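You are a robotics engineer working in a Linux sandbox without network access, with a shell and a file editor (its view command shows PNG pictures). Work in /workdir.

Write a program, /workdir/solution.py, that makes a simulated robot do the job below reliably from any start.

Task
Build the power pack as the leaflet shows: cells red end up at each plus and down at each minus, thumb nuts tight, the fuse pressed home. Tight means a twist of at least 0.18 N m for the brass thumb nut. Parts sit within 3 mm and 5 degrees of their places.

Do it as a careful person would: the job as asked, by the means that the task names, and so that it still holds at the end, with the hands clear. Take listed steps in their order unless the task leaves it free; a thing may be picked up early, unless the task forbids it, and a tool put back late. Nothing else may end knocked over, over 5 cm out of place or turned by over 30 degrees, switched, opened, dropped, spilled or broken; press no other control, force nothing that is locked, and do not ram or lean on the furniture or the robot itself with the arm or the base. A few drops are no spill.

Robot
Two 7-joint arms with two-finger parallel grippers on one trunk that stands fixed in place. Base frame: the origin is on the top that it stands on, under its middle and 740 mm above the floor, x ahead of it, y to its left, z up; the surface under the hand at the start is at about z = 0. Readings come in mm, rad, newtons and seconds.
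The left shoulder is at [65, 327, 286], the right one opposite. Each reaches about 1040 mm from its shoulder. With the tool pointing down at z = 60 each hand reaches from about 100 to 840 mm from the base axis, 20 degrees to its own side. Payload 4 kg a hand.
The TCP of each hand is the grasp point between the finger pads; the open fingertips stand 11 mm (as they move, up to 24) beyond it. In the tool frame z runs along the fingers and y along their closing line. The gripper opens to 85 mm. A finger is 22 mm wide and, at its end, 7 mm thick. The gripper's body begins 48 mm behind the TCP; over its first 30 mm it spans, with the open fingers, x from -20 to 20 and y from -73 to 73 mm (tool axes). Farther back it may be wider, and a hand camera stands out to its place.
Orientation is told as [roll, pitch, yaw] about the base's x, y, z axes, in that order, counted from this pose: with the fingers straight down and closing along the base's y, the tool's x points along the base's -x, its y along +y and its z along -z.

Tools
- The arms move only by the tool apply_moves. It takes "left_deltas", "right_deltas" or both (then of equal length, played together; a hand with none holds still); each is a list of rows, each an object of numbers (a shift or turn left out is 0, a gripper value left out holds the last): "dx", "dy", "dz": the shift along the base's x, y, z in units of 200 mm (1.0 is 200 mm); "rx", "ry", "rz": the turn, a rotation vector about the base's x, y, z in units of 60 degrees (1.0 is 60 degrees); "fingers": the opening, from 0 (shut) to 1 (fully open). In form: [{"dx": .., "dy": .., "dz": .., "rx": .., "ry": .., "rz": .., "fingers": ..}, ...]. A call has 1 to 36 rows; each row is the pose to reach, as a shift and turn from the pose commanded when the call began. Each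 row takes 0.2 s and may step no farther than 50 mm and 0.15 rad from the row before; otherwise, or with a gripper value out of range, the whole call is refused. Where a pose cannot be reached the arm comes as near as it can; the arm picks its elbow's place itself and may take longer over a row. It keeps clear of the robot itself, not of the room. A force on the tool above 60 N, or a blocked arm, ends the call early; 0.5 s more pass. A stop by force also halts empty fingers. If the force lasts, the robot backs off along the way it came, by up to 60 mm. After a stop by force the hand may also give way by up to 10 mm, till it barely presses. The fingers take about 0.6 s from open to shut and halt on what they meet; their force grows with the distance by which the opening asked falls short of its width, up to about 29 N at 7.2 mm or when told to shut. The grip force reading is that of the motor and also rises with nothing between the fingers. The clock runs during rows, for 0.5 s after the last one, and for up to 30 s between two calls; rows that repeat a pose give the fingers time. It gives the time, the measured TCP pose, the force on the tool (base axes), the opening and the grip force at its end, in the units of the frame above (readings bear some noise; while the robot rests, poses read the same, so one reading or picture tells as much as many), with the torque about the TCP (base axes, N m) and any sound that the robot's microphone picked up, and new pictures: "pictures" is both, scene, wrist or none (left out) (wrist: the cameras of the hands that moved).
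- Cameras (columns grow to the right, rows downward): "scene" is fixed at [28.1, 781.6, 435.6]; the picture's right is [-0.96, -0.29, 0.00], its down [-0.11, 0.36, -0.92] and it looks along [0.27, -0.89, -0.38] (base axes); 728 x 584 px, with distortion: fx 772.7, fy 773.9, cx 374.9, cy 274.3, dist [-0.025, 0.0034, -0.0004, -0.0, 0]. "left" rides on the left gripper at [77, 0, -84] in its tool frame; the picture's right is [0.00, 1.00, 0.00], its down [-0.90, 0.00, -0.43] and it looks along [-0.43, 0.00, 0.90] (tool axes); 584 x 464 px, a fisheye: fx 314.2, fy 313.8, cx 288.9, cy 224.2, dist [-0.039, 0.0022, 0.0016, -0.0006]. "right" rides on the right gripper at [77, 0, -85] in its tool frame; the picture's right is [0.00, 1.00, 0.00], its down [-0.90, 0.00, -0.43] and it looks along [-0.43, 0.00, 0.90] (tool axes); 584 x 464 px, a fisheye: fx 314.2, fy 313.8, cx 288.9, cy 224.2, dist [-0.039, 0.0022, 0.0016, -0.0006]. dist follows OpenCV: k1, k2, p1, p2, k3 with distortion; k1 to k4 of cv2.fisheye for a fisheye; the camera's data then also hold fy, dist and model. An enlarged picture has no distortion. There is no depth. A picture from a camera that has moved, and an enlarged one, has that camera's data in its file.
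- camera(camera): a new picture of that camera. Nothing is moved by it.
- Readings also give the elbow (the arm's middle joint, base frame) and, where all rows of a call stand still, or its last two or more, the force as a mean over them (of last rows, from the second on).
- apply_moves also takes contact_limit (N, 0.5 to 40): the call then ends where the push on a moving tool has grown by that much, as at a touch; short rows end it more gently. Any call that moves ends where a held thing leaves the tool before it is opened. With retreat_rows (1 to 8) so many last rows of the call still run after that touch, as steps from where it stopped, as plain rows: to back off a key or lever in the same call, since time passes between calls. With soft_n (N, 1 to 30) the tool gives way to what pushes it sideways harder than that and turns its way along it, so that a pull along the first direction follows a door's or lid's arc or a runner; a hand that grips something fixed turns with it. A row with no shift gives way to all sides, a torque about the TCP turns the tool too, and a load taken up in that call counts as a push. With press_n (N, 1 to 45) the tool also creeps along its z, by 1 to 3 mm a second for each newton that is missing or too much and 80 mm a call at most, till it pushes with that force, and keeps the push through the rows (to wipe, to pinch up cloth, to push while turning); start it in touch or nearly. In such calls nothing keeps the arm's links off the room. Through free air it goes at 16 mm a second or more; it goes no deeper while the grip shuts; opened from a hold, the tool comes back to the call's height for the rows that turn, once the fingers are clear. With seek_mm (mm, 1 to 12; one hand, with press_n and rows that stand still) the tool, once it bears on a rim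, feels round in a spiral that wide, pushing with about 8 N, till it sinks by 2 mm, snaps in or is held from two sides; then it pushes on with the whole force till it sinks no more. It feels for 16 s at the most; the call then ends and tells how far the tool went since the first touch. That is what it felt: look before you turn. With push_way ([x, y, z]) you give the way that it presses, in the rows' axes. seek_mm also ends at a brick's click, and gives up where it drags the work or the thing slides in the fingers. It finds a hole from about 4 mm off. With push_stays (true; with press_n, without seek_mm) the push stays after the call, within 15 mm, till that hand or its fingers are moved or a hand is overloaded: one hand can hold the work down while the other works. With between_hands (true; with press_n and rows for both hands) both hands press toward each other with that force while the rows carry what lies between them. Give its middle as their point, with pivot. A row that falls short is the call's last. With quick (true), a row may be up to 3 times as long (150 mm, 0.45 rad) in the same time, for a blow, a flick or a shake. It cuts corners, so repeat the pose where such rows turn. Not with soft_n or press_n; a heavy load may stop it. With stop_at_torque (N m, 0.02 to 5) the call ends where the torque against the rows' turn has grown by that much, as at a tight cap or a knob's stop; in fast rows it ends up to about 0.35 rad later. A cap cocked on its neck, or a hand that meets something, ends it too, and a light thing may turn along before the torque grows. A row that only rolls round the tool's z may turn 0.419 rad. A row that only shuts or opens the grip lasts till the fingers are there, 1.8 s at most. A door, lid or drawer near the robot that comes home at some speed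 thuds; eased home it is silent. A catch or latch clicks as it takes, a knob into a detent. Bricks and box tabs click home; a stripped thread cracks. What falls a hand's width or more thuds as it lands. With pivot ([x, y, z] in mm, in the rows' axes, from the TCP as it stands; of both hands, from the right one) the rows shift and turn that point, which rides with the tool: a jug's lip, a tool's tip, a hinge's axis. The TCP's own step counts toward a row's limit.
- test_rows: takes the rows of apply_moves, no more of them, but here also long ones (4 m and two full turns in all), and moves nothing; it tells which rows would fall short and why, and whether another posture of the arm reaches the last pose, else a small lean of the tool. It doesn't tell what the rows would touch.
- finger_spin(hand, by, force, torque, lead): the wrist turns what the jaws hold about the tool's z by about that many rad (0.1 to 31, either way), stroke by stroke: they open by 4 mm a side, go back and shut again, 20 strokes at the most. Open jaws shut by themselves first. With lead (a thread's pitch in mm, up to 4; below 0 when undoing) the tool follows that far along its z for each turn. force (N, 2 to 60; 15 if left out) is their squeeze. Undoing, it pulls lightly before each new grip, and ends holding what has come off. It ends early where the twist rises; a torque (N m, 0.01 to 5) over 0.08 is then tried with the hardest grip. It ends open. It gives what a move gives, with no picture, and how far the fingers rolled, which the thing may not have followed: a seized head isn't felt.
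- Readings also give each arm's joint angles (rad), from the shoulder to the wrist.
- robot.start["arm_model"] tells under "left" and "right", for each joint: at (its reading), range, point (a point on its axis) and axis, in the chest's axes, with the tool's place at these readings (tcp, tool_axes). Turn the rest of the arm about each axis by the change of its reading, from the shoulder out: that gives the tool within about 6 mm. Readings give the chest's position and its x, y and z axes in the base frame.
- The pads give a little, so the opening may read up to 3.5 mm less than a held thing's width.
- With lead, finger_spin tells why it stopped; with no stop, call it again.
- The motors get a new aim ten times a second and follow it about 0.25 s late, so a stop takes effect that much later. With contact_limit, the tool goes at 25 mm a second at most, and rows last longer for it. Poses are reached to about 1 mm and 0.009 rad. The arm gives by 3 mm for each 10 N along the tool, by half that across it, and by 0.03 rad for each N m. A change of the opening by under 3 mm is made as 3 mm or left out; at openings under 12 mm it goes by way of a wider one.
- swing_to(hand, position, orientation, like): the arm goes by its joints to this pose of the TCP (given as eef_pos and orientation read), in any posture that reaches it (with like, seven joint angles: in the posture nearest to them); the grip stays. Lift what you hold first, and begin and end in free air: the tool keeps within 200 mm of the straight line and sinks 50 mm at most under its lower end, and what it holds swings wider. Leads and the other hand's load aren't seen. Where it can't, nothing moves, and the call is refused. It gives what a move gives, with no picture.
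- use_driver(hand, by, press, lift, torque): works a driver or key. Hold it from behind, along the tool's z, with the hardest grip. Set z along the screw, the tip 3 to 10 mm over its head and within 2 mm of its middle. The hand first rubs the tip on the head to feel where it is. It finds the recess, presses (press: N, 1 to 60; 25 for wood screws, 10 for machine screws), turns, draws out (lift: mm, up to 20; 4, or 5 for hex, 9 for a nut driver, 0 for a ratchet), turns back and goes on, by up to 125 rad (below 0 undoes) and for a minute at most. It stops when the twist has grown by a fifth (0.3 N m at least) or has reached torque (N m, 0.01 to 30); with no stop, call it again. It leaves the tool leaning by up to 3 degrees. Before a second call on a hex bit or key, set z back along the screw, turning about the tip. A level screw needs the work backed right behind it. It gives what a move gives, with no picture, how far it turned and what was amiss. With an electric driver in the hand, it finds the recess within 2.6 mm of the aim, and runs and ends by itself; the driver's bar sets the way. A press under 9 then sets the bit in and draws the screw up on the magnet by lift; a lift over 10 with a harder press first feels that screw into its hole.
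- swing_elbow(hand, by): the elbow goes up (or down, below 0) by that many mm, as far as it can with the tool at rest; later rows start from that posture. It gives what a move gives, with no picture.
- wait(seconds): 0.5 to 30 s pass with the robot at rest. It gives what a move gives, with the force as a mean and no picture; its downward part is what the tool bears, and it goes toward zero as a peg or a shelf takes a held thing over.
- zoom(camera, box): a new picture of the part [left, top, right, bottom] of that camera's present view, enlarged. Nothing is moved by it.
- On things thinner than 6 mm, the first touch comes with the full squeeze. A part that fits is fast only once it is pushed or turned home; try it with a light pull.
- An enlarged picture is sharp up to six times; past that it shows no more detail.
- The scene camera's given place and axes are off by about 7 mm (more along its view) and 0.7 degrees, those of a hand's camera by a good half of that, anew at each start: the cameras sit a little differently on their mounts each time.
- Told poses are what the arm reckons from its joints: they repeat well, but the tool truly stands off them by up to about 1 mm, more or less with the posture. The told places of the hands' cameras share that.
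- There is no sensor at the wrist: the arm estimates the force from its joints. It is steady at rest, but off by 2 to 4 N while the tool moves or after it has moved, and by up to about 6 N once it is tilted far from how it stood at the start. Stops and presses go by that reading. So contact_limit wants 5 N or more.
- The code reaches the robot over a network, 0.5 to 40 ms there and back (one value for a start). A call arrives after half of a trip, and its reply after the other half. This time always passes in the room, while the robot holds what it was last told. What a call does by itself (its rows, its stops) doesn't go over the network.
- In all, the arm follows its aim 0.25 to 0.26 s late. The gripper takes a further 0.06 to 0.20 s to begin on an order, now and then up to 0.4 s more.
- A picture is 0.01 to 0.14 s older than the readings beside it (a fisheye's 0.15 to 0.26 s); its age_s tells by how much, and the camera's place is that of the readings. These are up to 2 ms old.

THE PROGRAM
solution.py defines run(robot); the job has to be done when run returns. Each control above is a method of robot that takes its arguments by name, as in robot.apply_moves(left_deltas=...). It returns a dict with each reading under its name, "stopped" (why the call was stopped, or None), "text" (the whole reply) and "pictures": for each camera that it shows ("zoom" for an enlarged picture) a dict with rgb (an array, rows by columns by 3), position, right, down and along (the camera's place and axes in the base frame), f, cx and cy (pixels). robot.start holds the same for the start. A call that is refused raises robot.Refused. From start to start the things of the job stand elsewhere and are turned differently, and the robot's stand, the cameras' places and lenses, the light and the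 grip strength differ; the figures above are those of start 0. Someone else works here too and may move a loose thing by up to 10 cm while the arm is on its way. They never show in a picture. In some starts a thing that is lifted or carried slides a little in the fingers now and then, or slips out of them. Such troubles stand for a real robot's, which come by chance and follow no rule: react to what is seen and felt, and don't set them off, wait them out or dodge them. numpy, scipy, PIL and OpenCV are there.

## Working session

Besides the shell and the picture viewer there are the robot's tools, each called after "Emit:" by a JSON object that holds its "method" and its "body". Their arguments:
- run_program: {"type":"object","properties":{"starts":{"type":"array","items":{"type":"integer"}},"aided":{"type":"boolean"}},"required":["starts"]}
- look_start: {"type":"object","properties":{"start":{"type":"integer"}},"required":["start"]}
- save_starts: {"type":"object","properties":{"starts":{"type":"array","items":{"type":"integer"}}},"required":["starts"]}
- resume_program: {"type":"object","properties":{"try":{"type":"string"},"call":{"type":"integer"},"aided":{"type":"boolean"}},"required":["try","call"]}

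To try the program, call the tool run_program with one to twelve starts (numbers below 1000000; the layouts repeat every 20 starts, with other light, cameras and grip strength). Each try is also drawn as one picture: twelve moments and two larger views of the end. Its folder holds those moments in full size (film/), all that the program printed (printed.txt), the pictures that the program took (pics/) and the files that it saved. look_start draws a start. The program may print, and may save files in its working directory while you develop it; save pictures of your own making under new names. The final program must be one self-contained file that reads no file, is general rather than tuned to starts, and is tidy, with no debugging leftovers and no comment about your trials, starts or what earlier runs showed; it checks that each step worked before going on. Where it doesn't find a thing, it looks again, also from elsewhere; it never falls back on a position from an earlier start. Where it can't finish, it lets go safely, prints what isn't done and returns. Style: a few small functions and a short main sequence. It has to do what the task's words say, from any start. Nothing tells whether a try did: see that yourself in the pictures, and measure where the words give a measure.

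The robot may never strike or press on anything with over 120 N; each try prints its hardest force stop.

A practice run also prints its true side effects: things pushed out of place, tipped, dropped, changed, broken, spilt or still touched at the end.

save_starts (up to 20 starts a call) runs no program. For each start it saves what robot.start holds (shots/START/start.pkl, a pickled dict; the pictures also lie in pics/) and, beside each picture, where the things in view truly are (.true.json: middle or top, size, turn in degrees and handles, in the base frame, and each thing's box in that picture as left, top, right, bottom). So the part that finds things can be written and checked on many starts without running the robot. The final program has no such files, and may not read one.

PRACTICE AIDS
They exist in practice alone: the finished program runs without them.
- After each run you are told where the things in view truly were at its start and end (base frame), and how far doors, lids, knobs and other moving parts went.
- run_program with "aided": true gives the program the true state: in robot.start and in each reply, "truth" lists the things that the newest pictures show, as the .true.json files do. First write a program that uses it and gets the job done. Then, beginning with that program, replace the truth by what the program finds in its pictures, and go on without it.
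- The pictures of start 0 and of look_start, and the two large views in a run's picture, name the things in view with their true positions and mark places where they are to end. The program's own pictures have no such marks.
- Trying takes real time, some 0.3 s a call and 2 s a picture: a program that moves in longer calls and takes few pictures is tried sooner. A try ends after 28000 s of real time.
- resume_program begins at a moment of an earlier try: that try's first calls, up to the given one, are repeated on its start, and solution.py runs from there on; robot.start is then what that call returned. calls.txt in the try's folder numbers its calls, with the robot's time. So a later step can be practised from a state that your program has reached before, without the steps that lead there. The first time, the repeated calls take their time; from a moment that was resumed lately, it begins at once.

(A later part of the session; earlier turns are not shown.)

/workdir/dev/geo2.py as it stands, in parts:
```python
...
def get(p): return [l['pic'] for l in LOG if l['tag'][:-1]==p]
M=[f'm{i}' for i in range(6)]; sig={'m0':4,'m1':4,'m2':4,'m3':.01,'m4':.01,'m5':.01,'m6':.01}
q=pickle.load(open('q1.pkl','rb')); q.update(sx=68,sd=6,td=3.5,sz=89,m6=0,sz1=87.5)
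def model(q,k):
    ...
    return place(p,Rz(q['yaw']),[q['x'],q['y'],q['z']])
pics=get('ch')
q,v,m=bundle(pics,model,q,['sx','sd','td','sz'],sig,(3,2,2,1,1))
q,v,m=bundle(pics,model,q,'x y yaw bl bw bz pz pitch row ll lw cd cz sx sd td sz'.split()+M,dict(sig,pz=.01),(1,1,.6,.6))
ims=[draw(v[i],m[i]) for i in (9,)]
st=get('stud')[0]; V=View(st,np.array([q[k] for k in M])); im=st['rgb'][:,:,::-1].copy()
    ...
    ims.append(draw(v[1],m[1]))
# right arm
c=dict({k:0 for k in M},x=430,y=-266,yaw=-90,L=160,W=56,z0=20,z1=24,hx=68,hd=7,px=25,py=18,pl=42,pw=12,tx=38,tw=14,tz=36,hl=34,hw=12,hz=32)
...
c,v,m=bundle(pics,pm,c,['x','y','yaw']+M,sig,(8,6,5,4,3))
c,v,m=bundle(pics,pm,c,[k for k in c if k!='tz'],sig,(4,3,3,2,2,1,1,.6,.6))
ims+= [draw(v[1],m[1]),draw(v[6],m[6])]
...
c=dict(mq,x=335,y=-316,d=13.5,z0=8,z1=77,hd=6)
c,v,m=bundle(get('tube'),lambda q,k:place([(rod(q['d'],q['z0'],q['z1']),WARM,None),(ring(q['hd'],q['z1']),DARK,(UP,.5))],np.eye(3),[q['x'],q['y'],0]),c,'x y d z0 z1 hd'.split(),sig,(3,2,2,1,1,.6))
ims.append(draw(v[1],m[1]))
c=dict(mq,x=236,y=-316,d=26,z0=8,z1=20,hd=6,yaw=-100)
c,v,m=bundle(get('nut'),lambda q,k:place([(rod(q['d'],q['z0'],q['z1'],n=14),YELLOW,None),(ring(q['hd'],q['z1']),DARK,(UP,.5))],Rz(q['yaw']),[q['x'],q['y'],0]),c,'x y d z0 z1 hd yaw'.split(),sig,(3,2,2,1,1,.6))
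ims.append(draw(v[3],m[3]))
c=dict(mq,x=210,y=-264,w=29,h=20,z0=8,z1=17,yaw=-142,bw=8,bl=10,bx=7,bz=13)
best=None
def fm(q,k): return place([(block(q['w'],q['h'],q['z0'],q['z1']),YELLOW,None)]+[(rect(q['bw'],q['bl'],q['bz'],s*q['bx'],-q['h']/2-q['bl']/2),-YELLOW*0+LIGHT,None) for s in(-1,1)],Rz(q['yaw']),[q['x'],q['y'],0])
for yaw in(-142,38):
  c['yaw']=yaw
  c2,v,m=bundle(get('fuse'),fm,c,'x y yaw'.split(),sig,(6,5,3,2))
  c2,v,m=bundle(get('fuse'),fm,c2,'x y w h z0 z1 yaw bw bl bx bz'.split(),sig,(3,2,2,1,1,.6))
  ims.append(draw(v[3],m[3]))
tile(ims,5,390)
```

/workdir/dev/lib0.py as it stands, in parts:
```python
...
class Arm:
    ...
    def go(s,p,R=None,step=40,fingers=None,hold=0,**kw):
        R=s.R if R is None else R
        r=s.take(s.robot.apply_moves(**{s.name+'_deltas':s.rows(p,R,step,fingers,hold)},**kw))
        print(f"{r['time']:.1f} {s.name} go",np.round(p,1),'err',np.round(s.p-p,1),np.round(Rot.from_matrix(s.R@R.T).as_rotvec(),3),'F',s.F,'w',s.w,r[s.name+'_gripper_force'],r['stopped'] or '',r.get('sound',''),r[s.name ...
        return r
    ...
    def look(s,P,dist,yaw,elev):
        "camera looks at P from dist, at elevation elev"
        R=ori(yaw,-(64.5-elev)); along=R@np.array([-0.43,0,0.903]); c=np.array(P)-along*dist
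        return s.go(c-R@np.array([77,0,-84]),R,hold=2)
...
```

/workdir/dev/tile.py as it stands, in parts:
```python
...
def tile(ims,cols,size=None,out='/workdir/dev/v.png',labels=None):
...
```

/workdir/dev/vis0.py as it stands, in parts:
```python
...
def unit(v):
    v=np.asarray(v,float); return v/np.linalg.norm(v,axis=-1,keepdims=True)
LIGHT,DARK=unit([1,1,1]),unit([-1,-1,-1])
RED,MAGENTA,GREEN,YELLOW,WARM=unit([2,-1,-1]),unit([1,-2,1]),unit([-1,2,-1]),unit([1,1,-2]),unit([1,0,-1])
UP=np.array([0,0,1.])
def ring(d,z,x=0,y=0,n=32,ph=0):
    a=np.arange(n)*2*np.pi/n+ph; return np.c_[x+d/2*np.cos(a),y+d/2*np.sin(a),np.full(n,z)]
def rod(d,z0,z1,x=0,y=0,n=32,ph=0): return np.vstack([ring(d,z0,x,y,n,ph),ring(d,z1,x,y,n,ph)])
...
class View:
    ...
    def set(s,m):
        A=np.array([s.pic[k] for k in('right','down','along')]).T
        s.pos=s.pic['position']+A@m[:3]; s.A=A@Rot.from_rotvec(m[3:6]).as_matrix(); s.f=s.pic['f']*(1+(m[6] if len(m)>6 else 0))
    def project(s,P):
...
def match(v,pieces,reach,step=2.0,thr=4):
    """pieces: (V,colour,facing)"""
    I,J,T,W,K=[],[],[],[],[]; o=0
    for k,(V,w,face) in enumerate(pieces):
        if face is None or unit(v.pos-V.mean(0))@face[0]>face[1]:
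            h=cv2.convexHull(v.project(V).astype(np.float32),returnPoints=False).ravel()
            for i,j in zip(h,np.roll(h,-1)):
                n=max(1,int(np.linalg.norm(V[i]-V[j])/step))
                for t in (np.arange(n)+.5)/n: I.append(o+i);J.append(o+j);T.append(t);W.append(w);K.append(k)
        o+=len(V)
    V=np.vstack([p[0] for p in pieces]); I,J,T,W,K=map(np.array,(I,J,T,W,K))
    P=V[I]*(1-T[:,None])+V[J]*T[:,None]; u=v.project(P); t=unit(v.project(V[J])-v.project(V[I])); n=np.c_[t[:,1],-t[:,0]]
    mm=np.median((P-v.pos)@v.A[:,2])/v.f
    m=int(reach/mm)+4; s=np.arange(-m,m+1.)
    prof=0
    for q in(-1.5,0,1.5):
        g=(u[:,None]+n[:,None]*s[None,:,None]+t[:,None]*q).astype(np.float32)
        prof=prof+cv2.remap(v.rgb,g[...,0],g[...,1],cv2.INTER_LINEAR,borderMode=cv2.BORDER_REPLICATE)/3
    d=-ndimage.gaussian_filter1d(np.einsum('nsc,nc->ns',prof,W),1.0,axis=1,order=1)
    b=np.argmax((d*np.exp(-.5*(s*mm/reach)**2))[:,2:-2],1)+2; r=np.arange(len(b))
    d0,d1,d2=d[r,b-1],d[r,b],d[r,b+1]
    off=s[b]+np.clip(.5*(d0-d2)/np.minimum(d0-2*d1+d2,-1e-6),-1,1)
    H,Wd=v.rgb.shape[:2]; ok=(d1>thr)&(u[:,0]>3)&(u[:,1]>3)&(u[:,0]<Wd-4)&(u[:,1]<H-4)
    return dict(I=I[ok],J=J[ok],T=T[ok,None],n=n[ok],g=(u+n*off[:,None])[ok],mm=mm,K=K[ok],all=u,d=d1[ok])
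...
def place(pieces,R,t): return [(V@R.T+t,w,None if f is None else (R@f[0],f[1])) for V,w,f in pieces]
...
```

View /workdir/dev/v.png

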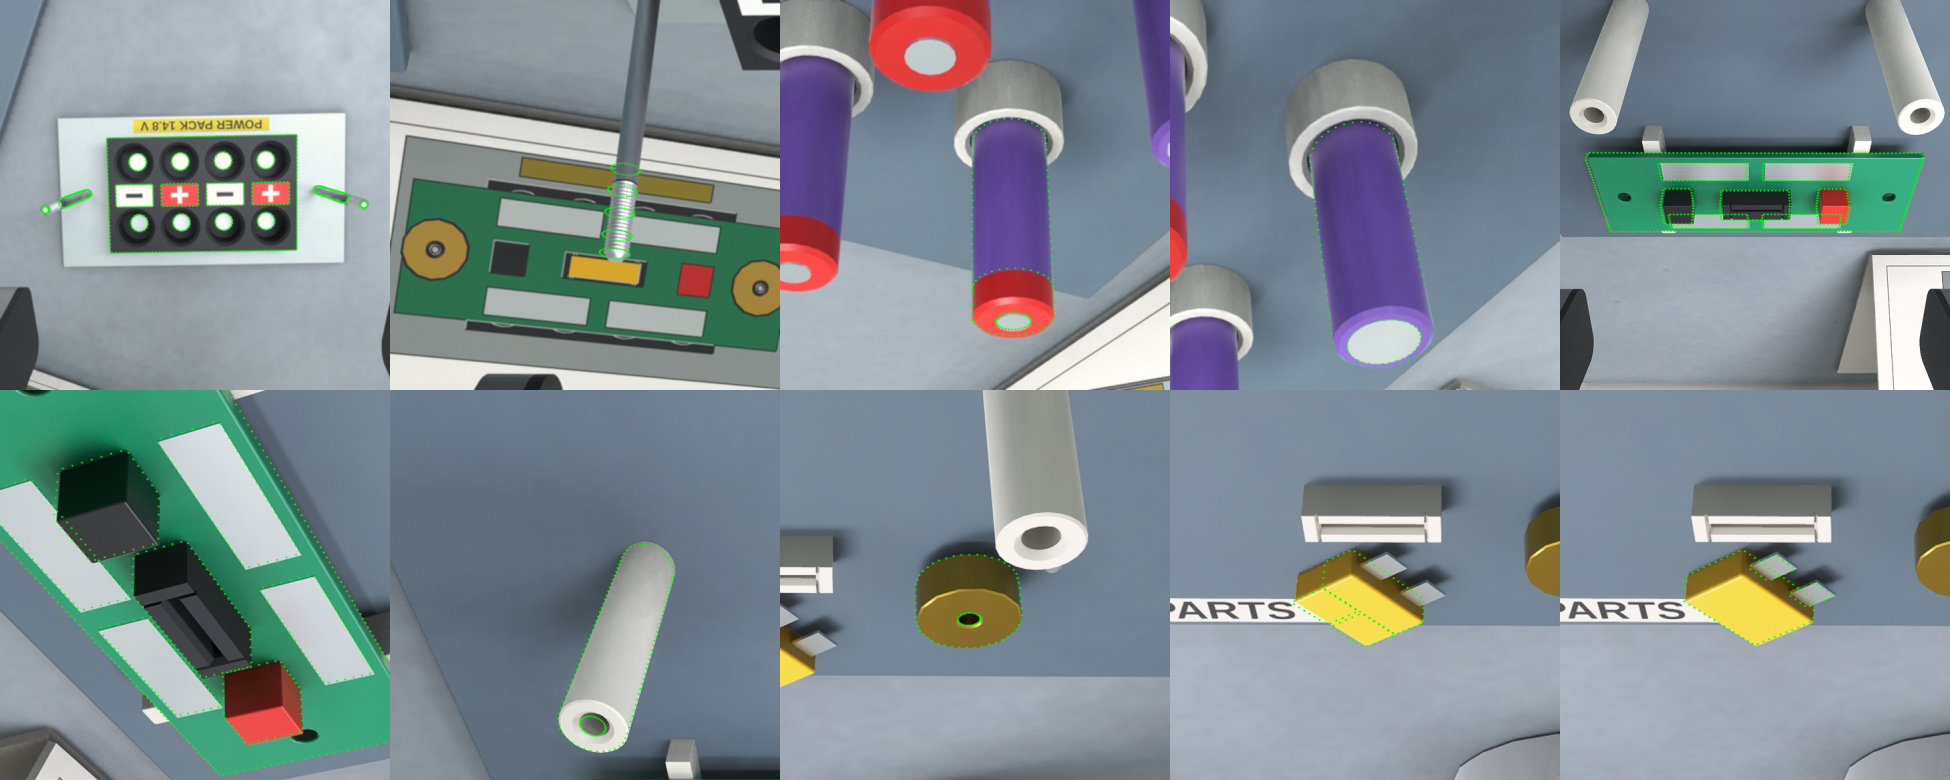

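```bash
cd /workdir/dev; python3 - <<'E'
s=open('geo2.py').read()
s=s[:s.index("q=pickle.load(open('q1")]+"ims=[]\n"+s[s.index("# right arm"):]
s=s.replace("[k for k in c if k!='tz']","[k for k in c if k not in('L','z1')]").replace("for yaw in(-142,38)","for yaw in(38,)").replace("c=dict(mq,x=210,y=-264,w=29","c=dict(mq,x=206,y=-260,w=29").replace("tile(ims,5,390)","")
s=s.replace("place([(rod(q['d'],q['z0'],q['z1']),WARM,None),(ring(q['hd'],q['z1']),DARK,(UP,.5))],np.eye(3),[q['x'],q['y'],0]),c,'x y d z0 z1 hd'","place([(rod(q['d'],q['z0'],q['z1']),unit([2,1,0]),None),(ring(q['hd'],q['hz']),DARK,(UP,.8))],np.eye(3),[q['x'],q['y'],0]),dict(c,hz=75.5),'x y d z0 z1 hd hz'")
s+="\ntile([get('nut')[3]['rgb'][200:420,180:400,::-1],get('nut')[0]['rgb'][180:400,180:400,::-1],get('plateb')[0]['rgb'][180:400,180:400,::-1]],3,440)"
exec(s)
E
```

```text
per view 614/615:0.27 524/555:0.57 536/555:0.46 582/587:0.24 340/615:0.79 309/555:0.60 439/555:0.38 433/587:0.24 
{'x': 428.53, 'y': -265.26, 'yaw': -89.57, 'm0': -0.2239, 'm1': -4.3176, 'm2': -9.3001, 'm3': -0.0006, 'm4': 0.0028, 'm5': -0.005}
per view 615/618:0.04 503/558:0.30 537/558:0.31 585/590:0.06 330/618:0.05 255/558:0.04 432/558:0.15 434/590:0.05 
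{'m0': 1.0336, 'm1': -3.9507, 'm2': -9.3778, 'm3': -0.0, 'm4': -0.0013, 'm5': -0.0029, 'x': 428.77, 'y': -265.37, 'yaw': -89.77, 'W': 55.81, 'z0': 19.94, 'hx': 68.01, 'hd': 6.74, 'px': 25.03, 'py': 19.04, 'pl': 42.36, 'pw': 12.11, 'tx': 39.11, 'tw': 13.86, 'tz': 36.1, 'hl': 33.84, 'hw': 11.48, 'hz': 33.84}
per view 125/128:0.05 93/96:0.06 62/96:0.94 57/96:0.12 
{'x': 334.36, 'y': -315.12, 'd': 14.05, 'z0': 9.66, 'z1': 75.53, 'hd': 6.03, 'hz': 77.39}
per view 62/62:0.35 62/62:0.20 62/62:0.07 62/62:0.04 
{'x': 234.55, 'y': -315.39, 'd': 25.93, 'z0': 22.8, 'z1': 22.51, 'hd': 5.54, 'yaw': -87.69}
per view 81/82:0.34 82/82:0.35 82/82:0.62 75/82:0.21 
{'x': 204.85, 'y': -259.78, 'yaw': 37.63}
per view 86/86:0.12 86/86:0.02 83/86:0.31 78/86:0.08 
{'x': 204.78, 'y': -259.73, 'w': 28.97, 'h': 20.68, 'z0': 8.89, 'z1': 16.81, 'yaw': 38.09, 'bw': 8.09, 'bl': 9.23, 'bx': 8.0, 'bz': 13.16}
```

View /workdir/dev/v.png

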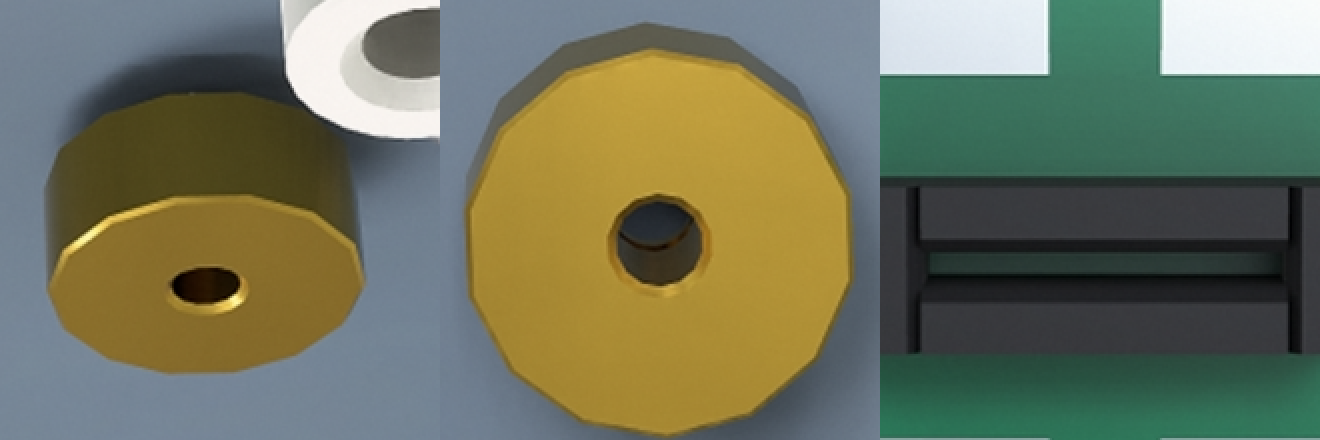

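```bash
cd /workdir/dev; python3 - <<'E'
s=open('vis0.py').read()
a=s.index("    d=-ndimage.gaussian_filter1d"); b=s.index("    H,Wd=")
s=s[:a]+'''    d=-ndimage.gaussian_filter1d(np.einsum('nsc,nc->ns',np.log(prof+20),W),1.0,axis=1,order=1)
    b=np.argmax((d*np.exp(-.5*(s*mm/reach)**2))[:,3:-3],1)+3; r=np.arange(len(b)); d1=d[r,b]*100
    g=np.linalg.norm(ndimage.gaussian_filter1d(prof**GAMMA,1.0,axis=1,order=1),axis=2)
    b=b+np.argmax([g[r,b+k] for k in(-2,-1,0,1,2)],0)-2
    d0,dm,d2=g[r,b-1],g[r,b],g[r,b+1]
    off=s[b]+np.clip(.5*(d0-d2)/np.minimum(d0-2*dm+d2,-1e-6),-1,1)
'''+s[b:]
s=s.replace("UP=np.array","import os; GAMMA=float(os.environ.get('G',2.2))\nUP=np.array").replace("m=int(reach/mm)+4","m=int(reach/mm)+5").replace("thr=4","thr=2")
open('vis0.py','w').write(s)
s=open('geo2.py').read()
s=s.replace("[k for k in c if k!='tz']","[k for k in c if k not in('L','z1')]").replace("for yaw in(-142,38)","for yaw in(38,)").replace("c=dict(mq,x=210,y=-264,w=29","c=dict(mq,x=206,y=-260,w=29")
s=s.replace("place([(rod(q['d'],q['z0'],q['z1']),WARM,None),(ring(q['hd'],q['z1']),DARK,(UP,.5))],np.eye(3),[q['x'],q['y'],0]),c,'x y d z0 z1 hd'","place([(rod(q['d'],q['z0'],q['z1']),unit([2,1,0]),None),(ring(q['hd'],q['hz']),DARK,(UP,.8))],np.eye(3),[q['x'],q['y'],0]),dict(c,hz=75.5),'x y d z0 z1 hd hz'")
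s=s.replace("get('tube')","get('tube')[:2]").replace("z0=8,z1=20","z0=12,z1=23").replace("'x y yaw'.split()","'x y yaw'.split()")
s=s.replace("pics=get('ch')","pics=[p for i,p in enumerate(get('ch')) if i not in(5,8)]").replace("for i in (9,)","for i in (7,)")
open('geo2.py','w').write(s)
E
for g in 1.0 2.2; do echo G=$g; G=$g python3 geo2.py | grep -v "per view" | sed "s/'//g" | sed -n '2,4p;6,8p;10p'; done
```

```text
G=1.0
{x: 367.66, y: -24.31, yaw: -68.61, bl: 103.55, bw: 63.52, bz: 27.28, pz: 4.36, pitch: 24.96, row: 17.97, ll: 20.54, lw: 12.26, cd: 10.3, cz: 8.15, sx: 67.88, sd: 4.87, td: 2.96, sz: 89.78, m0: -3.7558, m1: -1.5636, m2: -2.7165, m3: -0.0082, m4: -0.0072, m5: -0.0068}
{x: 407.05, y: 229.51, d: 17.92, z1: 72.44, dd: 7.72, zd: 73.59, zb: 65.34, db: 17.93}
{x: 401.45, y: 299.03, d: 17.86, z1: 73.2, dd: 13.15, zd: 73.99, zb: 64.0, db: 18.0}
{m0: 1.149, m1: -4.0205, m2: -9.5735, m3: -0.0003, m4: -0.0019, m5: -0.0032, x: 428.75, y: -265.43, yaw: -89.77, W: 55.84, z0: 19.89, hx: 68.13, hd: 6.95, px: 25.06, py: 19.05, pl: 42.37, pw: 12.13, tx: 39.14, tw: 13.84, tz: 36.12, hl: 34.07, hw: 11.5, hz: 34.0}
{x: 334.38, y: -315.19, d: 14.06, z0: 6.95, z1: 75.43, hd: 6.03, hz: 77.64}
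{x: 234.51, y: -315.38, d: 26.05, z0: 12.32, z1: 22.49, hd: 5.53, yaw: -89.26}
{x: 204.76, y: -259.73, w: 29.02, h: 20.86, z0: 8.71, z1: 16.8, yaw: 37.96, bw: 8.11, bl: 9.14, bx: 8.01, bz: 13.05}
G=2.2
{x: 367.65, y: -24.31, yaw: -68.61, bl: 103.68, bw: 63.69, bz: 27.35, pz: 4.36, pitch: 24.94, row: 17.96, ll: 20.24, lw: 11.98, cd: 9.93, cz: 8.25, sx: 67.82, sd: 4.97, td: 2.89, sz: 89.9, m0: -3.7907, m1: -1.4744, m2: -2.6346, m3: -0.0079, m4: -0.007, m5: -0.0069}
{x: 407.03, y: 229.51, d: 18.02, z1: 72.42, dd: 7.57, zd: 73.59, zb: 65.34, db: 18.0}
{x: 401.44, y: 298.99, d: 17.93, z1: 73.15, dd: 13.08, zd: 74.01, zb: 64.0, db: 18.0}
{m0: 1.2035, m1: -3.7132, m2: -9.8088, m3: 0.001, m4: -0.002, m5: -0.0023, x: 428.76, y: -265.42, yaw: -89.81, W: 55.94, z0: 19.98, hx: 68.17, hd: 7.07, px: 25.09, py: 19.07, pl: 42.31, pw: 12.05, tx: 39.15, tw: 13.85, tz: 35.9, hl: 34.18, hw: 11.58, hz: 33.84}
{x: 334.25, y: -315.14, d: 14.05, z0: 6.99, z1: 75.62, hd: 6.09, hz: 77.63}
{x: 234.47, y: -315.22, d: 25.57, z0: 12.11, z1: 22.53, hd: 5.67, yaw: -87.46}
{x: 204.66, y: -259.58, w: 28.98, h: 20.48, z0: 8.03, z1: 16.71, yaw: 38.06, bw: 8.05, bl: 9.49, bx: 8.02, bz: 13.03}
```

```bash
mkdir -p /workdir/src && cd /workdir/src && cat > a_shapes.py <<'E'
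"""Builds the power pack: cells, spacers, contact plate, thumb nuts, fuse.

Each part is found with the hand cameras, measured by fitting its outline to an
enlarged picture, measured again in the fingers and then set on its seat.
Lengths are in mm, angles in rad, and a pose is a 4 x 4 matrix.
"""
from collections import namedtuple
from itertools import product

import cv2
import numpy as np
from numpy.linalg import inv, norm
from scipy import ndimage
from scipy.spatial.transform import Rotation


class Again(Exception):
    """A step went wrong; it can be tried anew after another look."""


class GiveUp(Exception):
    """A step cannot be done."""


# ---------------------------------------------------------------- geometry

X, Y, UP = np.eye(3)


def unit(v):
    return np.asarray(v, float) / np.maximum(norm(v, axis=-1, keepdims=True), 1e-9)


def frame(at=(0, 0, 0), turn=(0, 0, 0)):
    pose = np.eye(4)
    pose[:3, :3], pose[:3, 3] = cv2.Rodrigues(np.asarray(turn, float))[0], at
    return pose


def axes(at, y, z):
    pose = frame(at)
    pose[:3, :3] = np.transpose([np.cross(y, z), y, z])
    return pose


def spin(angle):
    return frame(turn=UP * angle)


def spins(count, span=2 * np.pi):
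    return [spin(span * i / count) for i in range(count)]


def apply(pose, points):
    return np.asarray(points) @ pose[:3, :3].T + pose[:3, 3]


def shifted(pose, by):
    return frame(by) @ pose


def turn_between(a, b):
    return Rotation.from_matrix(b[:3, :3] @ a[:3, :3].T).as_rotvec()


def apart(a, b):
    return norm(a[:3, 3] - b[:3, 3])


def angle_between(u, v):
    return np.arctan2(norm(np.cross(u, v)), u @ v)


def ring(size, z, x=0, y=0, corners=24):
    a = np.arange(corners) * 2 * np.pi / corners
    return np.c_[x + size / 2 * np.cos(a), y + size / 2 * np.sin(a), np.full(corners, z)]


def rod(size, low, high, x=0, y=0, corners=24):
    return np.vstack([ring(size, z, x, y, corners) for z in (low, high)])


def block(length, width, low, high, x=0, y=0):
    return np.array(list(product((x - length / 2, x + length / 2), (y - width / 2, y + width / 2), (low, high))))


def bounds(points):
    return points.min(0), points.max(0)


# ---------------------------------------------------------------- the parts

LIGHT, RED, MAGENTA, YELLOW, WARM, CREAM = unit(
    [[1, 1, 1], [2, -1, -1], [1, -2, 1], [1, 1, -2], [1, 0, -1], [2, 1, 0]])
DARK, GREEN = -LIGHT, -MAGENTA

# A convex patch whose outline shows in a picture: its corners, the colour in which it differs
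# from what is around it, and the way that it must face the camera (longer: from more sides).
Patch = namedtuple("Patch", "corners colour facing", defaults=[None])
ABOVE, STEEP = UP * 4, UP * 1.06
COLUMNS, ROWS, STUDS = (-37.5, -12.5, 12.5, 37.5), (-18, 18), (-68, 68)
BLOCK_TOP, PLATE_TOP, STUD_TOP = 27, 76.8, 89.4


class Kind:
    """A sort of part. It is gripped along its y axis, at most `depth` below its top."""

    def __init__(self, name, patches, body, balls, depth=0, grips=(np.eye(4),)):
        self.name, self.patches, self.body, self.depth, self.grips = name, patches, body, depth, grips
        self.balls = np.array(balls, float)
        self.width = np.ptp(body[:, 1])


def stick(radius, low, high, x=0):
    return [(x, 0, z, radius) for z in np.linspace(low + radius, high - radius, int((high - low) / radius))]


def slab(length, width, z, radius, step):
    xs, ys = (np.linspace(radius - s / 2, s / 2 - radius, int(s / step) + 1) for s in (length, width))
    return [(x, y, z, radius) for x in xs for y in ys]


CELL_BODY = np.vstack([rod(18, -31.6, 31.6), rod(16.2, -32.5, 32.5)])
CELL = Kind("cell", [
    Patch(CELL_BODY, MAGENTA), Patch(np.vstack([rod(18, 24.4, 31.6), ring(16.2, 32.5)]), WARM),
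    Patch(ring(7.6, 32.7), GREEN, ABOVE), Patch(ring(13, -32.7), GREEN, -ABOVE),
], CELL_BODY, stick(9, -32.5, 32.5), 18, spins(12, np.pi))

TUBE = Kind("spacer tube", [
    Patch(rod(14, -34.3, 34.3), CREAM), Patch(ring(6, 33), DARK, UP * 1.5), Patch(ring(6, -33), DARK, -UP * 1.5),
], rod(14, -34.3, 34.3), stick(7, -34.3, 34.3), 18, spins(12, np.pi))

PLATE = Kind("contact plate", [
    Patch(block(160, 56, -4, 0), GREEN), Patch(block(14, 14, 0, 12, -39), RED),
    Patch(block(14, 14, 0, 12, 39), MAGENTA), Patch(block(34, 11.5, 0, 10), MAGENTA),
    *[Patch(ring(7, 0, x), MAGENTA, UP * 1.5) for x in STUDS],
    *[Patch(block(42.2, 12, 0.1, 0.1, x, y), MAGENTA, ABOVE) for x in (-25, 25) for y in (-19, 19)],
], block(160, 56, -4, 0), slab(160, 56, -2, 3, 9) + slab(92, 14, 5, 7, 12), 6)

NUT_DISC = rod(26, -5.2, 5.2, corners=14)
NUT = Kind("thumb nut", [Patch(NUT_DISC, YELLOW), Patch(ring(5.5, 4.7), DARK, UP * 1.8)],
           np.vstack([NUT_DISC, ring(12, -9.7)]), [(*p, 6) for p in ring(15, 0, corners=8)], 8, spins(7, np.pi))

FUSE_BLADES = [block(1, 8, -19.6, -10.4, 0, y) for y in (-8, 8)]
FUSE = Kind("fuse", [Patch(block(8.4, 29, -10.3, 10.3), YELLOW), *[Patch(b, -YELLOW + LIGHT) for b in FUSE_BLADES]],
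            np.vstack([block(8.7, 29, -10.4, 10.4), *FUSE_BLADES]),
            [(0, y, z, 4.5) for y in (-10, -3, 3, 10) for z in (-15, -7, 0, 6)], 14)

CHASSIS = Kind("chassis", [
    Patch(block(104, 64, 4, BLOCK_TOP), DARK),
    *[Patch(block(20.1, 12, BLOCK_TOP, BLOCK_TOP, x), c, ABOVE) for x, c in zip(COLUMNS, (RED, LIGHT) * 2)],
    *[Patch(ring(10, 7.8, x, y, 12), LIGHT, UP * 1.03) for x in COLUMNS for y in ROWS],
    *[Patch(ring(2.9, STUD_TOP, x, 0, 12), LIGHT, UP * 1.3) for x in STUDS],
], block(170, 90, 0, 4), slab(170, 90, 0, 4, 9) + slab(104, 64, 18, 9, 12)
    + stick(3, 0, STUD_TOP, -68) + stick(3, 0, STUD_TOP, 68))

STUD_TIPS = Kind("studs", [
    *[Patch(np.vstack([rod(5, PLATE_TOP + 1, STUD_TOP - 1.2, x, 0, 12), ring(2.9, STUD_TOP, x, 0, 12)]), MAGENTA)
      for x in STUDS],
], block(141, 5, PLATE_TOP, STUD_TOP), [])


class Part(namedtuple("Part", "kind pose")):
    """A thing at a pose."""

    @property
    def at(self):
        return self.pose[:3, 3]

    @property
    def body(self):
        return apply(self.pose, self.kind.body)

    @property
    def balls(self):
        return np.c_[apply(self.pose, self.kind.balls[:, :3]), self.kind.balls[:, 3]]

    @property
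    def low(self):
        return self.body[:, 2].min()

    @property
    def top(self):
        return self.body[:, 2].max()
E
cat > b_vision.py <<'E'


# ---------------------------------------------------------------- measuring in pictures

class View:
    """A picture with its camera; `mount` is how the camera sits off its told pose."""

    def __init__(self, picture, mount):
        self.data, self.rgb = picture, picture["rgb"].astype(np.float32)
        self.told = axes(picture["position"], unit(picture["down"]), unit(picture["along"]))
        self.pose = self.told @ mount
        self.at = self.pose[:3, 3]

    def local(self, points):
        return (points - self.at) @ self.pose[:3, :3]

    def project(self, points):
        return to_pixels(self.data, self.local(points))

    def sample(self, pixels, image=None):
        pixels = np.asarray(pixels, np.float32)
        image = self.rgb if image is None else image
        return cv2.remap(image, pixels[..., 0], pixels[..., 1], cv2.INTER_LINEAR, borderMode=cv2.BORDER_REPLICATE)

    def inside(self, pixels, margin=4):
        return np.all((pixels > margin) & (pixels < np.array(self.rgb.shape[1::-1]) - 1 - margin), axis=-1)

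    def hidden(self, points, bodies):
        """Tells which points lie behind one of the convex bodies."""
        pixels, depth = self.project(points), norm(points - self.at, axis=-1)
        nearest = np.full(self.rgb.shape[:2], 1e6, np.float32)
        for near, body in sorted(((norm(b - self.at, axis=1).min(), b) for b in bodies), key=lambda e: -e[0]):
            if self.local(body)[:, 2].min() > 10:
                cv2.fillConvexPoly(nearest, cv2.convexHull(self.project(body).astype(np.int32)), near)
        nearest = cv2.erode(nearest, np.ones((7, 7)))
        index = np.clip(pixels, 0, np.array(nearest.shape[::-1]) - 1).astype(int)
        return nearest[index[..., 1], index[..., 0]] < depth


def to_pixels(lens, points):
    flat, ahead = points[..., :2], points[..., 2:]
    if lens.get("model") == "fisheye":
        a = np.arctan2(norm(flat, axis=-1, keepdims=True), ahead)
        flat = unit(flat) * a * np.polyval([*lens["dist"][::-1], 1], a * a)
    else:
        flat = flat / np.maximum(ahead, 1)
    return flat * [lens["f"], lens.get("fy", lens["f"])] + [lens["cx"], lens["cy"]]


def outline(view, kind, pose):
    """Points on the outlines of a part (in its own frame), their outward normals in the picture, and colours."""
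    eye, found = apply(inv(pose), view.at), []
    for corners, colour, facing in kind.patches:
        if facing is None or unit(eye - corners.mean(0)) @ facing > 1:
            pixels = view.project(apply(pose, corners))
            start = cv2.convexHull(pixels.astype(np.float32), returnPoints=False).ravel()
            end = np.roll(start, -1)
            counts = np.maximum(norm(corners[start] - corners[end], axis=1) // 1.7, 1).astype(int)
            share = np.concatenate([(np.arange(n) + 0.5) / n for n in counts])[:, None]
            start, end = np.repeat(start, counts), np.repeat(end, counts)
            normals = unit(pixels[end] - pixels[start])[:, ::-1] * [1, -1]
            found.append((corners[start] * (1 - share) + corners[end] * share, normals, np.tile(colour, (len(end), 1))))
    return [np.vstack(column) for column in zip(*found)]


def nearest_edges(view, pixels, normals, colours, reach):
    """Finds along each normal, within about `reach` pixels, the edge of that colour, and its strength."""
    steps, rows = np.arange(-int(reach) - 5, int(reach) + 6), np.arange(len(pixels))
    lines, across = pixels[:, None] + normals[:, None] * steps[:, None], (normals[:, ::-1] * [1, -1])[:, None]
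    profile = sum(view.sample(lines + across * side) for side in (-1.5, 0, 1.5)) / 3
    fall = -ndimage.gaussian_filter1d(np.einsum("nsc,nc->ns", np.log(profile + 20), colours), 1, order=1)
    best = np.argmax((fall * np.exp(-0.5 * (steps / reach) ** 2))[:, 3:-3], axis=1) + 3
    strength = fall[rows, best]
    change = norm(ndimage.gaussian_filter1d(profile ** 2.2, 1, axis=1, order=1), axis=2)
    best += np.argmax([change[rows, best + k] for k in range(-2, 3)], axis=0) - 2
    before, peak, after = (change[rows, best + k] for k in (-1, 0, 1))
    offset = steps[best] + np.clip((before - after) / np.minimum(before - 2 * peak + after, -1e-6) / 2, -1, 1)
    return pixels + normals * offset[:, None], strength


def settle(misfit, start, spread, scale):
    """One robust least-squares step for parameters that are expected within `spread` of zero."""
    error, step = misfit(start), np.zeros(len(start))
    slopes = np.transpose([(misfit(start + nudge) - error) / 1e-4 for nudge in np.eye(len(start)) * 1e-4])
    for _ in range(8):
        weighted = slopes.T / (1 + ((error + slopes @ step) / scale) ** 2) ** 2 / max(scale * 2, 0.4) ** 2
        step = -np.linalg.solve(weighted @ slopes + np.diag(spread ** -2.0), weighted @ error + start / spread ** 2)
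    return start + step


Fit = namedtuple("Fit", "part score view points edges normals")


def fit(view, part, spread, reach=4, hiders=(), floor=-10, basis=np.eye(4)):
    """Moves a part's outline onto the edges in a picture.

    `spread` is how far it may be off, as shifts along and turns about the axes of `basis`.
    The score is the share of its visible outline that lies on an edge in the end.
    """
    def pose_of(change):
        way = basis[:3, :3]
        return frame(part.at + way @ change[:3], way @ change[3:]) @ shifted(part.pose, -part.at)

    change, size = np.zeros(6), norm(part.at - view.at) / view.data["f"]
    for span in [r for r in (10, 8, 6, 4, 4, 3, 2, 2, 1.4, 1, 1, 0.7) if r <= reach]:
        span, pose = max(span, 2 * size), pose_of(change)
        points, normals, colours = outline(view, part.kind, pose)
        world = apply(pose, points)
        pixels = view.project(world)
        seen = view.inside(pixels) & (world[:, 2] > floor) & ~view.hidden(world, hiders)
        if seen.sum() < 16:
            return Fit(part, 0.0, view, None, None, None)
        edges, strength = nearest_edges(view, pixels[seen], normals[seen], colours[seen], span / size)
        points, edges, normals = (a[strength > 0.02] for a in (points[seen], edges, normals[seen]))

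        def misfit(c):
            return np.sum((view.project(apply(pose_of(c), points)) - edges) * normals, axis=1) * size

        change = settle(misfit, change, np.array(spread, float), span / 4)
    good = abs(misfit(change)) < max(0.35, size)
    return Fit(Part(part.kind, pose_of(change)), good.sum() / seen.sum(), view, points[good], edges[good], normals[good])


def solve_mount(fits):
    """From fits of the chassis in several views: how the camera sits off its told pose, and the misfit left."""
    first = fits[0].part.pose
    level = frame([*first[:2, 3], 0], UP * np.arctan2(first[1, 0], first[0, 0]))

    def misfit(c):
        chassis, errors = level @ frame([c[6], c[7], 0], UP * c[8]), []
        for f in fits:
            local = apply(inv(f.view.told @ frame(c[:3], c[3:6])) @ chassis, f.points)
            pixels = to_pixels(f.view.data, local)
            errors.append(np.sum((pixels - f.edges) * f.normals, axis=1) * local[:, 2] / f.view.data["f"])
        return np.concatenate(errors)

    change = np.zeros(9)
    for scale in (10, 3, 1, 0.5):
        change = settle(misfit, change, np.array([4, 4, 7, 0.01, 0.01, 0.01, 30, 30, 0.3]), scale)
    return frame(change[:3], change[3:6]), np.sqrt(np.mean(misfit(change) ** 2))
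E
cat > d_arm.py <<'E'


# ---------------------------------------------------------------- the arms

UPPER_ARM, FOREARM, HAND = 421, 314, 309.5
DOWN = frame(turn=Y * np.pi)
CARRY = 106


def fingertip(opening):
    """How far the fingertips stand beyond the TCP."""
    return np.sqrt(57.15 ** 2 - (opening / 2 - 6.2) ** 2) - 33.15


def hand_blocks(opening):
    """The hand as blocks in the tool frame: two fingers first, then their links, body, wrist and camera."""
    tip = fingertip(opening)
    fingers = [block(22, 7.5, tip - 38, tip, 0, side * (opening / 2 + 3.75)) for side in (-1, 1)]
    links = [block(28, 26, -48, tip - 22, 0, side * (opening / 2 + 13)) for side in (-1, 1)]
    return fingers + links + [block(40, 142, -100, -42), block(92, 92, -360, -85), block(76, 48, -122, -72, 72)]


class Arm:
    def __init__(self, robot, name, readings):
        self.robot, self.name, self.readings = robot, name, readings
        self.side = 1 if name == "left" else -1
        self.shoulder = np.array([60.0, 330 * self.side, 286])
        self.lens, self.mount = robot.start["pictures"][name], np.eye(4)
        self.camera = inv(self.pose) @ View(self.lens, self.mount).told
        self.held = None

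    @property
    def pose(self):
        pose = frame(self.read("eef_pos"))
        pose[:3, :3] = Rotation.from_euler("xyz", self.read("orientation")).as_matrix()
        return pose @ DOWN

    def read(self, what):
        return np.array(self.readings[f"{self.name}_{what}"], float)

    def call(self, control, **arguments):
        try:
            reply = getattr(self.robot, control)(**arguments)
        except self.robot.Refused as refusal:
            raise Again(f"the robot refused: {refusal}")
        self.readings.update(reply)
        return reply

    def wrist_axes(self, wrist, way):
        """With the elbow straight up: the wrist's bend, its axis, and how far that is rolled from level."""
        out = wrist - self.shoulder
        level, reach = unit(np.cross(UP, out)), norm(out)
        dip = np.arccos(np.clip((FOREARM ** 2 + reach ** 2 - UPPER_ARM ** 2) / (2 * FOREARM * reach), -1, 1))
        forearm = apply(frame(turn=level * dip), unit(out))
        axis = unit(np.cross(forearm, way))
        return angle_between(forearm, way), axis, angle_between(axis, level)

    def posture(self, pose):
        """The shoulder-to-wrist distance and the wrist's roll, bend and twist at a pose."""
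        way = pose[:3, 2]
        wrist = pose[:3, 3] - HAND * way
        bend, axis, roll = self.wrist_axes(wrist, way)
        twist = np.arctan2(pose[:3, 0] @ axis, pose[:3, 0] @ np.cross(way, axis))
        return norm(wrist - self.shoulder), roll, bend, twist

    def strain(self, pose, spare_twist=0.0):
        """Zero for an easy pose, more near the joints' ends, infinite beyond them."""
        reach, roll, bend, twist = self.posture(pose)
        room = min((reach - 252) / 30, (722 - reach) / 30, (2.3 - roll) / 0.8,
                   (bend - 0.3) / 0.3, (1.95 - bend) / 0.2, (2.9 - spare_twist - abs(twist)) / 0.5)
        return np.inf if room < 0 else max(0, 1 - room) * 2

    def flight(self, start, goal):
        """Poses from start to goal that keep the wrist off the shoulder and twist it the way that it can go."""
        first, last = self.posture(start)[3], self.posture(goal)[3]
        joint = -self.side * self.read("joint angles")[6]
        if apart(start, self.pose) < 150 and abs(first) > 2 and abs(first - joint) > np.pi:
            first -= np.sign(first) * 2 * np.pi
        nearest, poses = min(280, self.posture(start)[0], self.posture(goal)[0]), []
        for t in np.linspace(0, 1, 160):
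            way = unit(start[:3, 2] * (1 - t) + goal[:3, 2] * t)
            wrist = start[:3, 3] * (1 - t) + goal[:3, 3] * t - HAND * way
            out = wrist - self.shoulder
            wrist[:2] += unit(out[:2]) * max(0, np.sqrt(max(0, nearest ** 2 - out[2] ** 2)) - norm(out[:2]))
            axis = self.wrist_axes(wrist, way)[1]
            poses.append(axes(wrist + HAND * way, -axis, way) @ spin(-(first * (1 - t) + last * t)))
        return poses

    def route(self, start, goal, height):
        """Up to the height, across, and down to the goal."""
        over_start, over_goal = (shifted(p, UP * max(0, height - p[2, 3])) for p in (start, goal))
        return thin_out(line(start, over_start) + self.flight(over_start, over_goal) + line(over_goal, goal), start)

    def rows(self, poses, **extra):
        start, rows = self.pose, []
        for pose in poses:
            change = np.r_[(pose[:3, 3] - start[:3, 3]) / 200, turn_between(start, pose) / (np.pi / 3)]
            rows.append(dict(zip(("dx", "dy", "dz", "rx", "ry", "rz"), change.tolist()), **extra))
        return rows

    def play(self, rows, **options):
        return self.call("apply_moves", **{f"{self.name}_deltas": rows}, **options)["stopped"]

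    def follow(self, poses, **options):
        """Goes through the poses; tells why it was stopped, if it was."""
        for i in range(0, len(poses), 36):
            stopped = self.play(self.rows(poses[i:i + 36]), **options)
            if stopped:
                return stopped
        return None

    def move(self, goal, step=40, **options):
        return self.follow(thin_out(line(self.pose, goal), self.pose, step) + [goal], **options)

    def reach(self, goal, step=40, within=0.35):
        """A straight move through free air, corrected until the tool is there."""
        for _ in range(3):
            self.expect(goal, self.move(goal, step))
            if apart(self.pose, goal) < within and norm(turn_between(self.pose, goal)) < within / 80:
                break

    def expect(self, goal, stopped):
        if stopped or apart(self.pose, goal) > 4 or norm(turn_between(self.pose, goal)) > 0.05:
            raise Again(f"the {self.name} hand did not get there: {stopped or 'out of reach'}")

    def height(self, pose):
        """The TCP height at which the hand and its load clear everything on the table."""
        points = np.vstack(hand_blocks(20) + ([self.held.body] if self.held else []))
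        return CARRY - (points @ pose[2, :3]).min()

    def travel(self, goal):
        start = self.pose
        stopped = self.follow(self.route(start, goal, max(self.height(start), self.height(goal))))
        if not stopped:
            self.call("swing_elbow", hand=self.name, by=150)
            stopped = self.move(goal)
        self.expect(goal, stopped)

    def can_follow(self, poses):
        poses = thin_out(poses, self.pose, 110, 0.4)
        return len(poses) <= 36 and "short" not in self.call(
            "test_rows", **{f"{self.name}_deltas": self.rows(poses)})["text"]

    def grip(self, opening):
        self.play([{"fingers": float(np.clip(opening / 85, 0, 1))}])
        return float(self.read("grip_width"))

    def hiders(self):
        bodies = hand_blocks(float(self.read("grip_width")))[:5] + ([self.held.body] if self.held else [])
        return [apply(self.pose, body) for body in bodies]

    def picture(self):
        return View(self.call("camera", camera=self.name)["pictures"][self.name], self.mount)

    def zoom(self, points, margin=8):
        """An enlarged picture of the points and of `margin` mm round them."""
        local = apply(inv(self.pose @ self.camera @ self.mount), points)
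        low, high = bounds(to_pixels(self.lens, local))
        half = max(44, (high - low).max() / 2 + margin * self.lens["f"] / norm(local, axis=1).mean())
        size = np.array(self.lens["rgb"].shape[1::-1]) - 1
        middle = np.clip((low + high) / 2, 20, size - 20)
        box = np.r_[np.maximum(middle - half, 0), np.minimum(middle + half, size)]
        return View(self.call("zoom", camera=self.name, box=box.tolist())["pictures"]["zoom"], self.mount)


def line(start, goal):
    turn, count = turn_between(start, goal), int(apart(start, goal) + 100 * norm(turn_between(start, goal))) + 1
    at, base = start[:3, 3], shifted(start, -start[:3, 3])
    return [frame(at + (goal[:3, 3] - at) * t, turn * t) @ base for t in np.arange(1, count + 1) / count]


def thin_out(poses, start, step=42, turn=0.13):
    """Keeps as few of the closely spaced poses as give steps within the limits."""
    kept = [start]
    for before, pose in zip([start] + poses, poses):
        if apart(kept[-1], pose) > step or np.sum(kept[-1][:3, :3] * pose[:3, :3]) < 1 + 2 * np.cos(turn):
            kept.append(before)
    return kept[1:] + [poses[-1]]
E
cat > /tmp/t.py <<'E'
import pickle
exec(open('/workdir/src/a_shapes.py').read()+open('/workdir/src/b_vision.py').read()+open('/workdir/src/d_arm.py').read())
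class R: start=pickle.load(open('/workdir/shots/8/start.pkl','rb'))
rd=dict(R.start)
for n in('left','right'):
    a=Arm(R,n,rd); print(a.posture(a.pose),a.read('joint angles'))
    g=frame([250,0,170],UP*2)@DOWN
    f=a.flight(a.pose,g); print(abs(f[0]-a.pose).max(),abs(f[-1]-g).max(),len(a.route(a.pose,g,200)))
import time
LOG=pickle.load(open('/workdir/runs/005_start8/log.pkl','rb'))
t=time.time()
fits=[fit(View(l['pic'],np.eye(4)),Part(CHASSIS,frame([367,-23,0],UP*np.radians(-69))),[10,10,8,.02,.02,.2],10) for l in LOG if l['tag'][:2]=='ch']
print(time.time()-t,[round(f.score,2) for f in fits])
for sel in([0,1,2,3,4],[0,2,4,6],[1,3,6,9],range(10)):
    m,e=solve_mount([fits[i] for i in sel]); print(m[:3,3].round(2),turn_between(np.eye(4),m).round(4),e)
E
python3 /tmp/t.py
```

```text
(np.float64(552.7365877171798), np.float64(0.0008820413720363465), np.float64(1.428913532903809), np.float64(-2.6899140588079367)) [ 0.077  0.297 -0.513  1.443  0.145  1.438  2.552]
1.1102230246251565e-16 1.1102230246251565e-16 16
(np.float64(516.5319835208658), np.float64(7.576754561246593e-17), np.float64(1.2722130040919848), np.float64(2.7069540312721245)) [-0.119  0.356 -0.764  1.587  0.253  1.302  2.459]
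1.1102230246251565e-16 1.1102230246251565e-16 40
0.6354188919067383 [np.float64(0.98), np.float64(0.99), np.float64(0.97), np.float64(0.98), np.float64(1.0), np.float64(0.99), np.float64(0.99), np.float64(0.98), np.float64(0.93), np.float64(1.0)]
[-3.86 -1.5  -3.16] [-0.0075 -0.0075  0.0016] 0.10042986442088478
[-3.41 -1.66 -3.19] [-0.0082 -0.0093 -0.0008] 0.10191138908813448
[-3.73 -1.78 -3.15] [-0.009  -0.0072 -0.0074] 0.07903851384886673
[-4.03 -1.39 -3.22] [-0.0072 -0.0062 -0.0044] 0.17659579531821815
```

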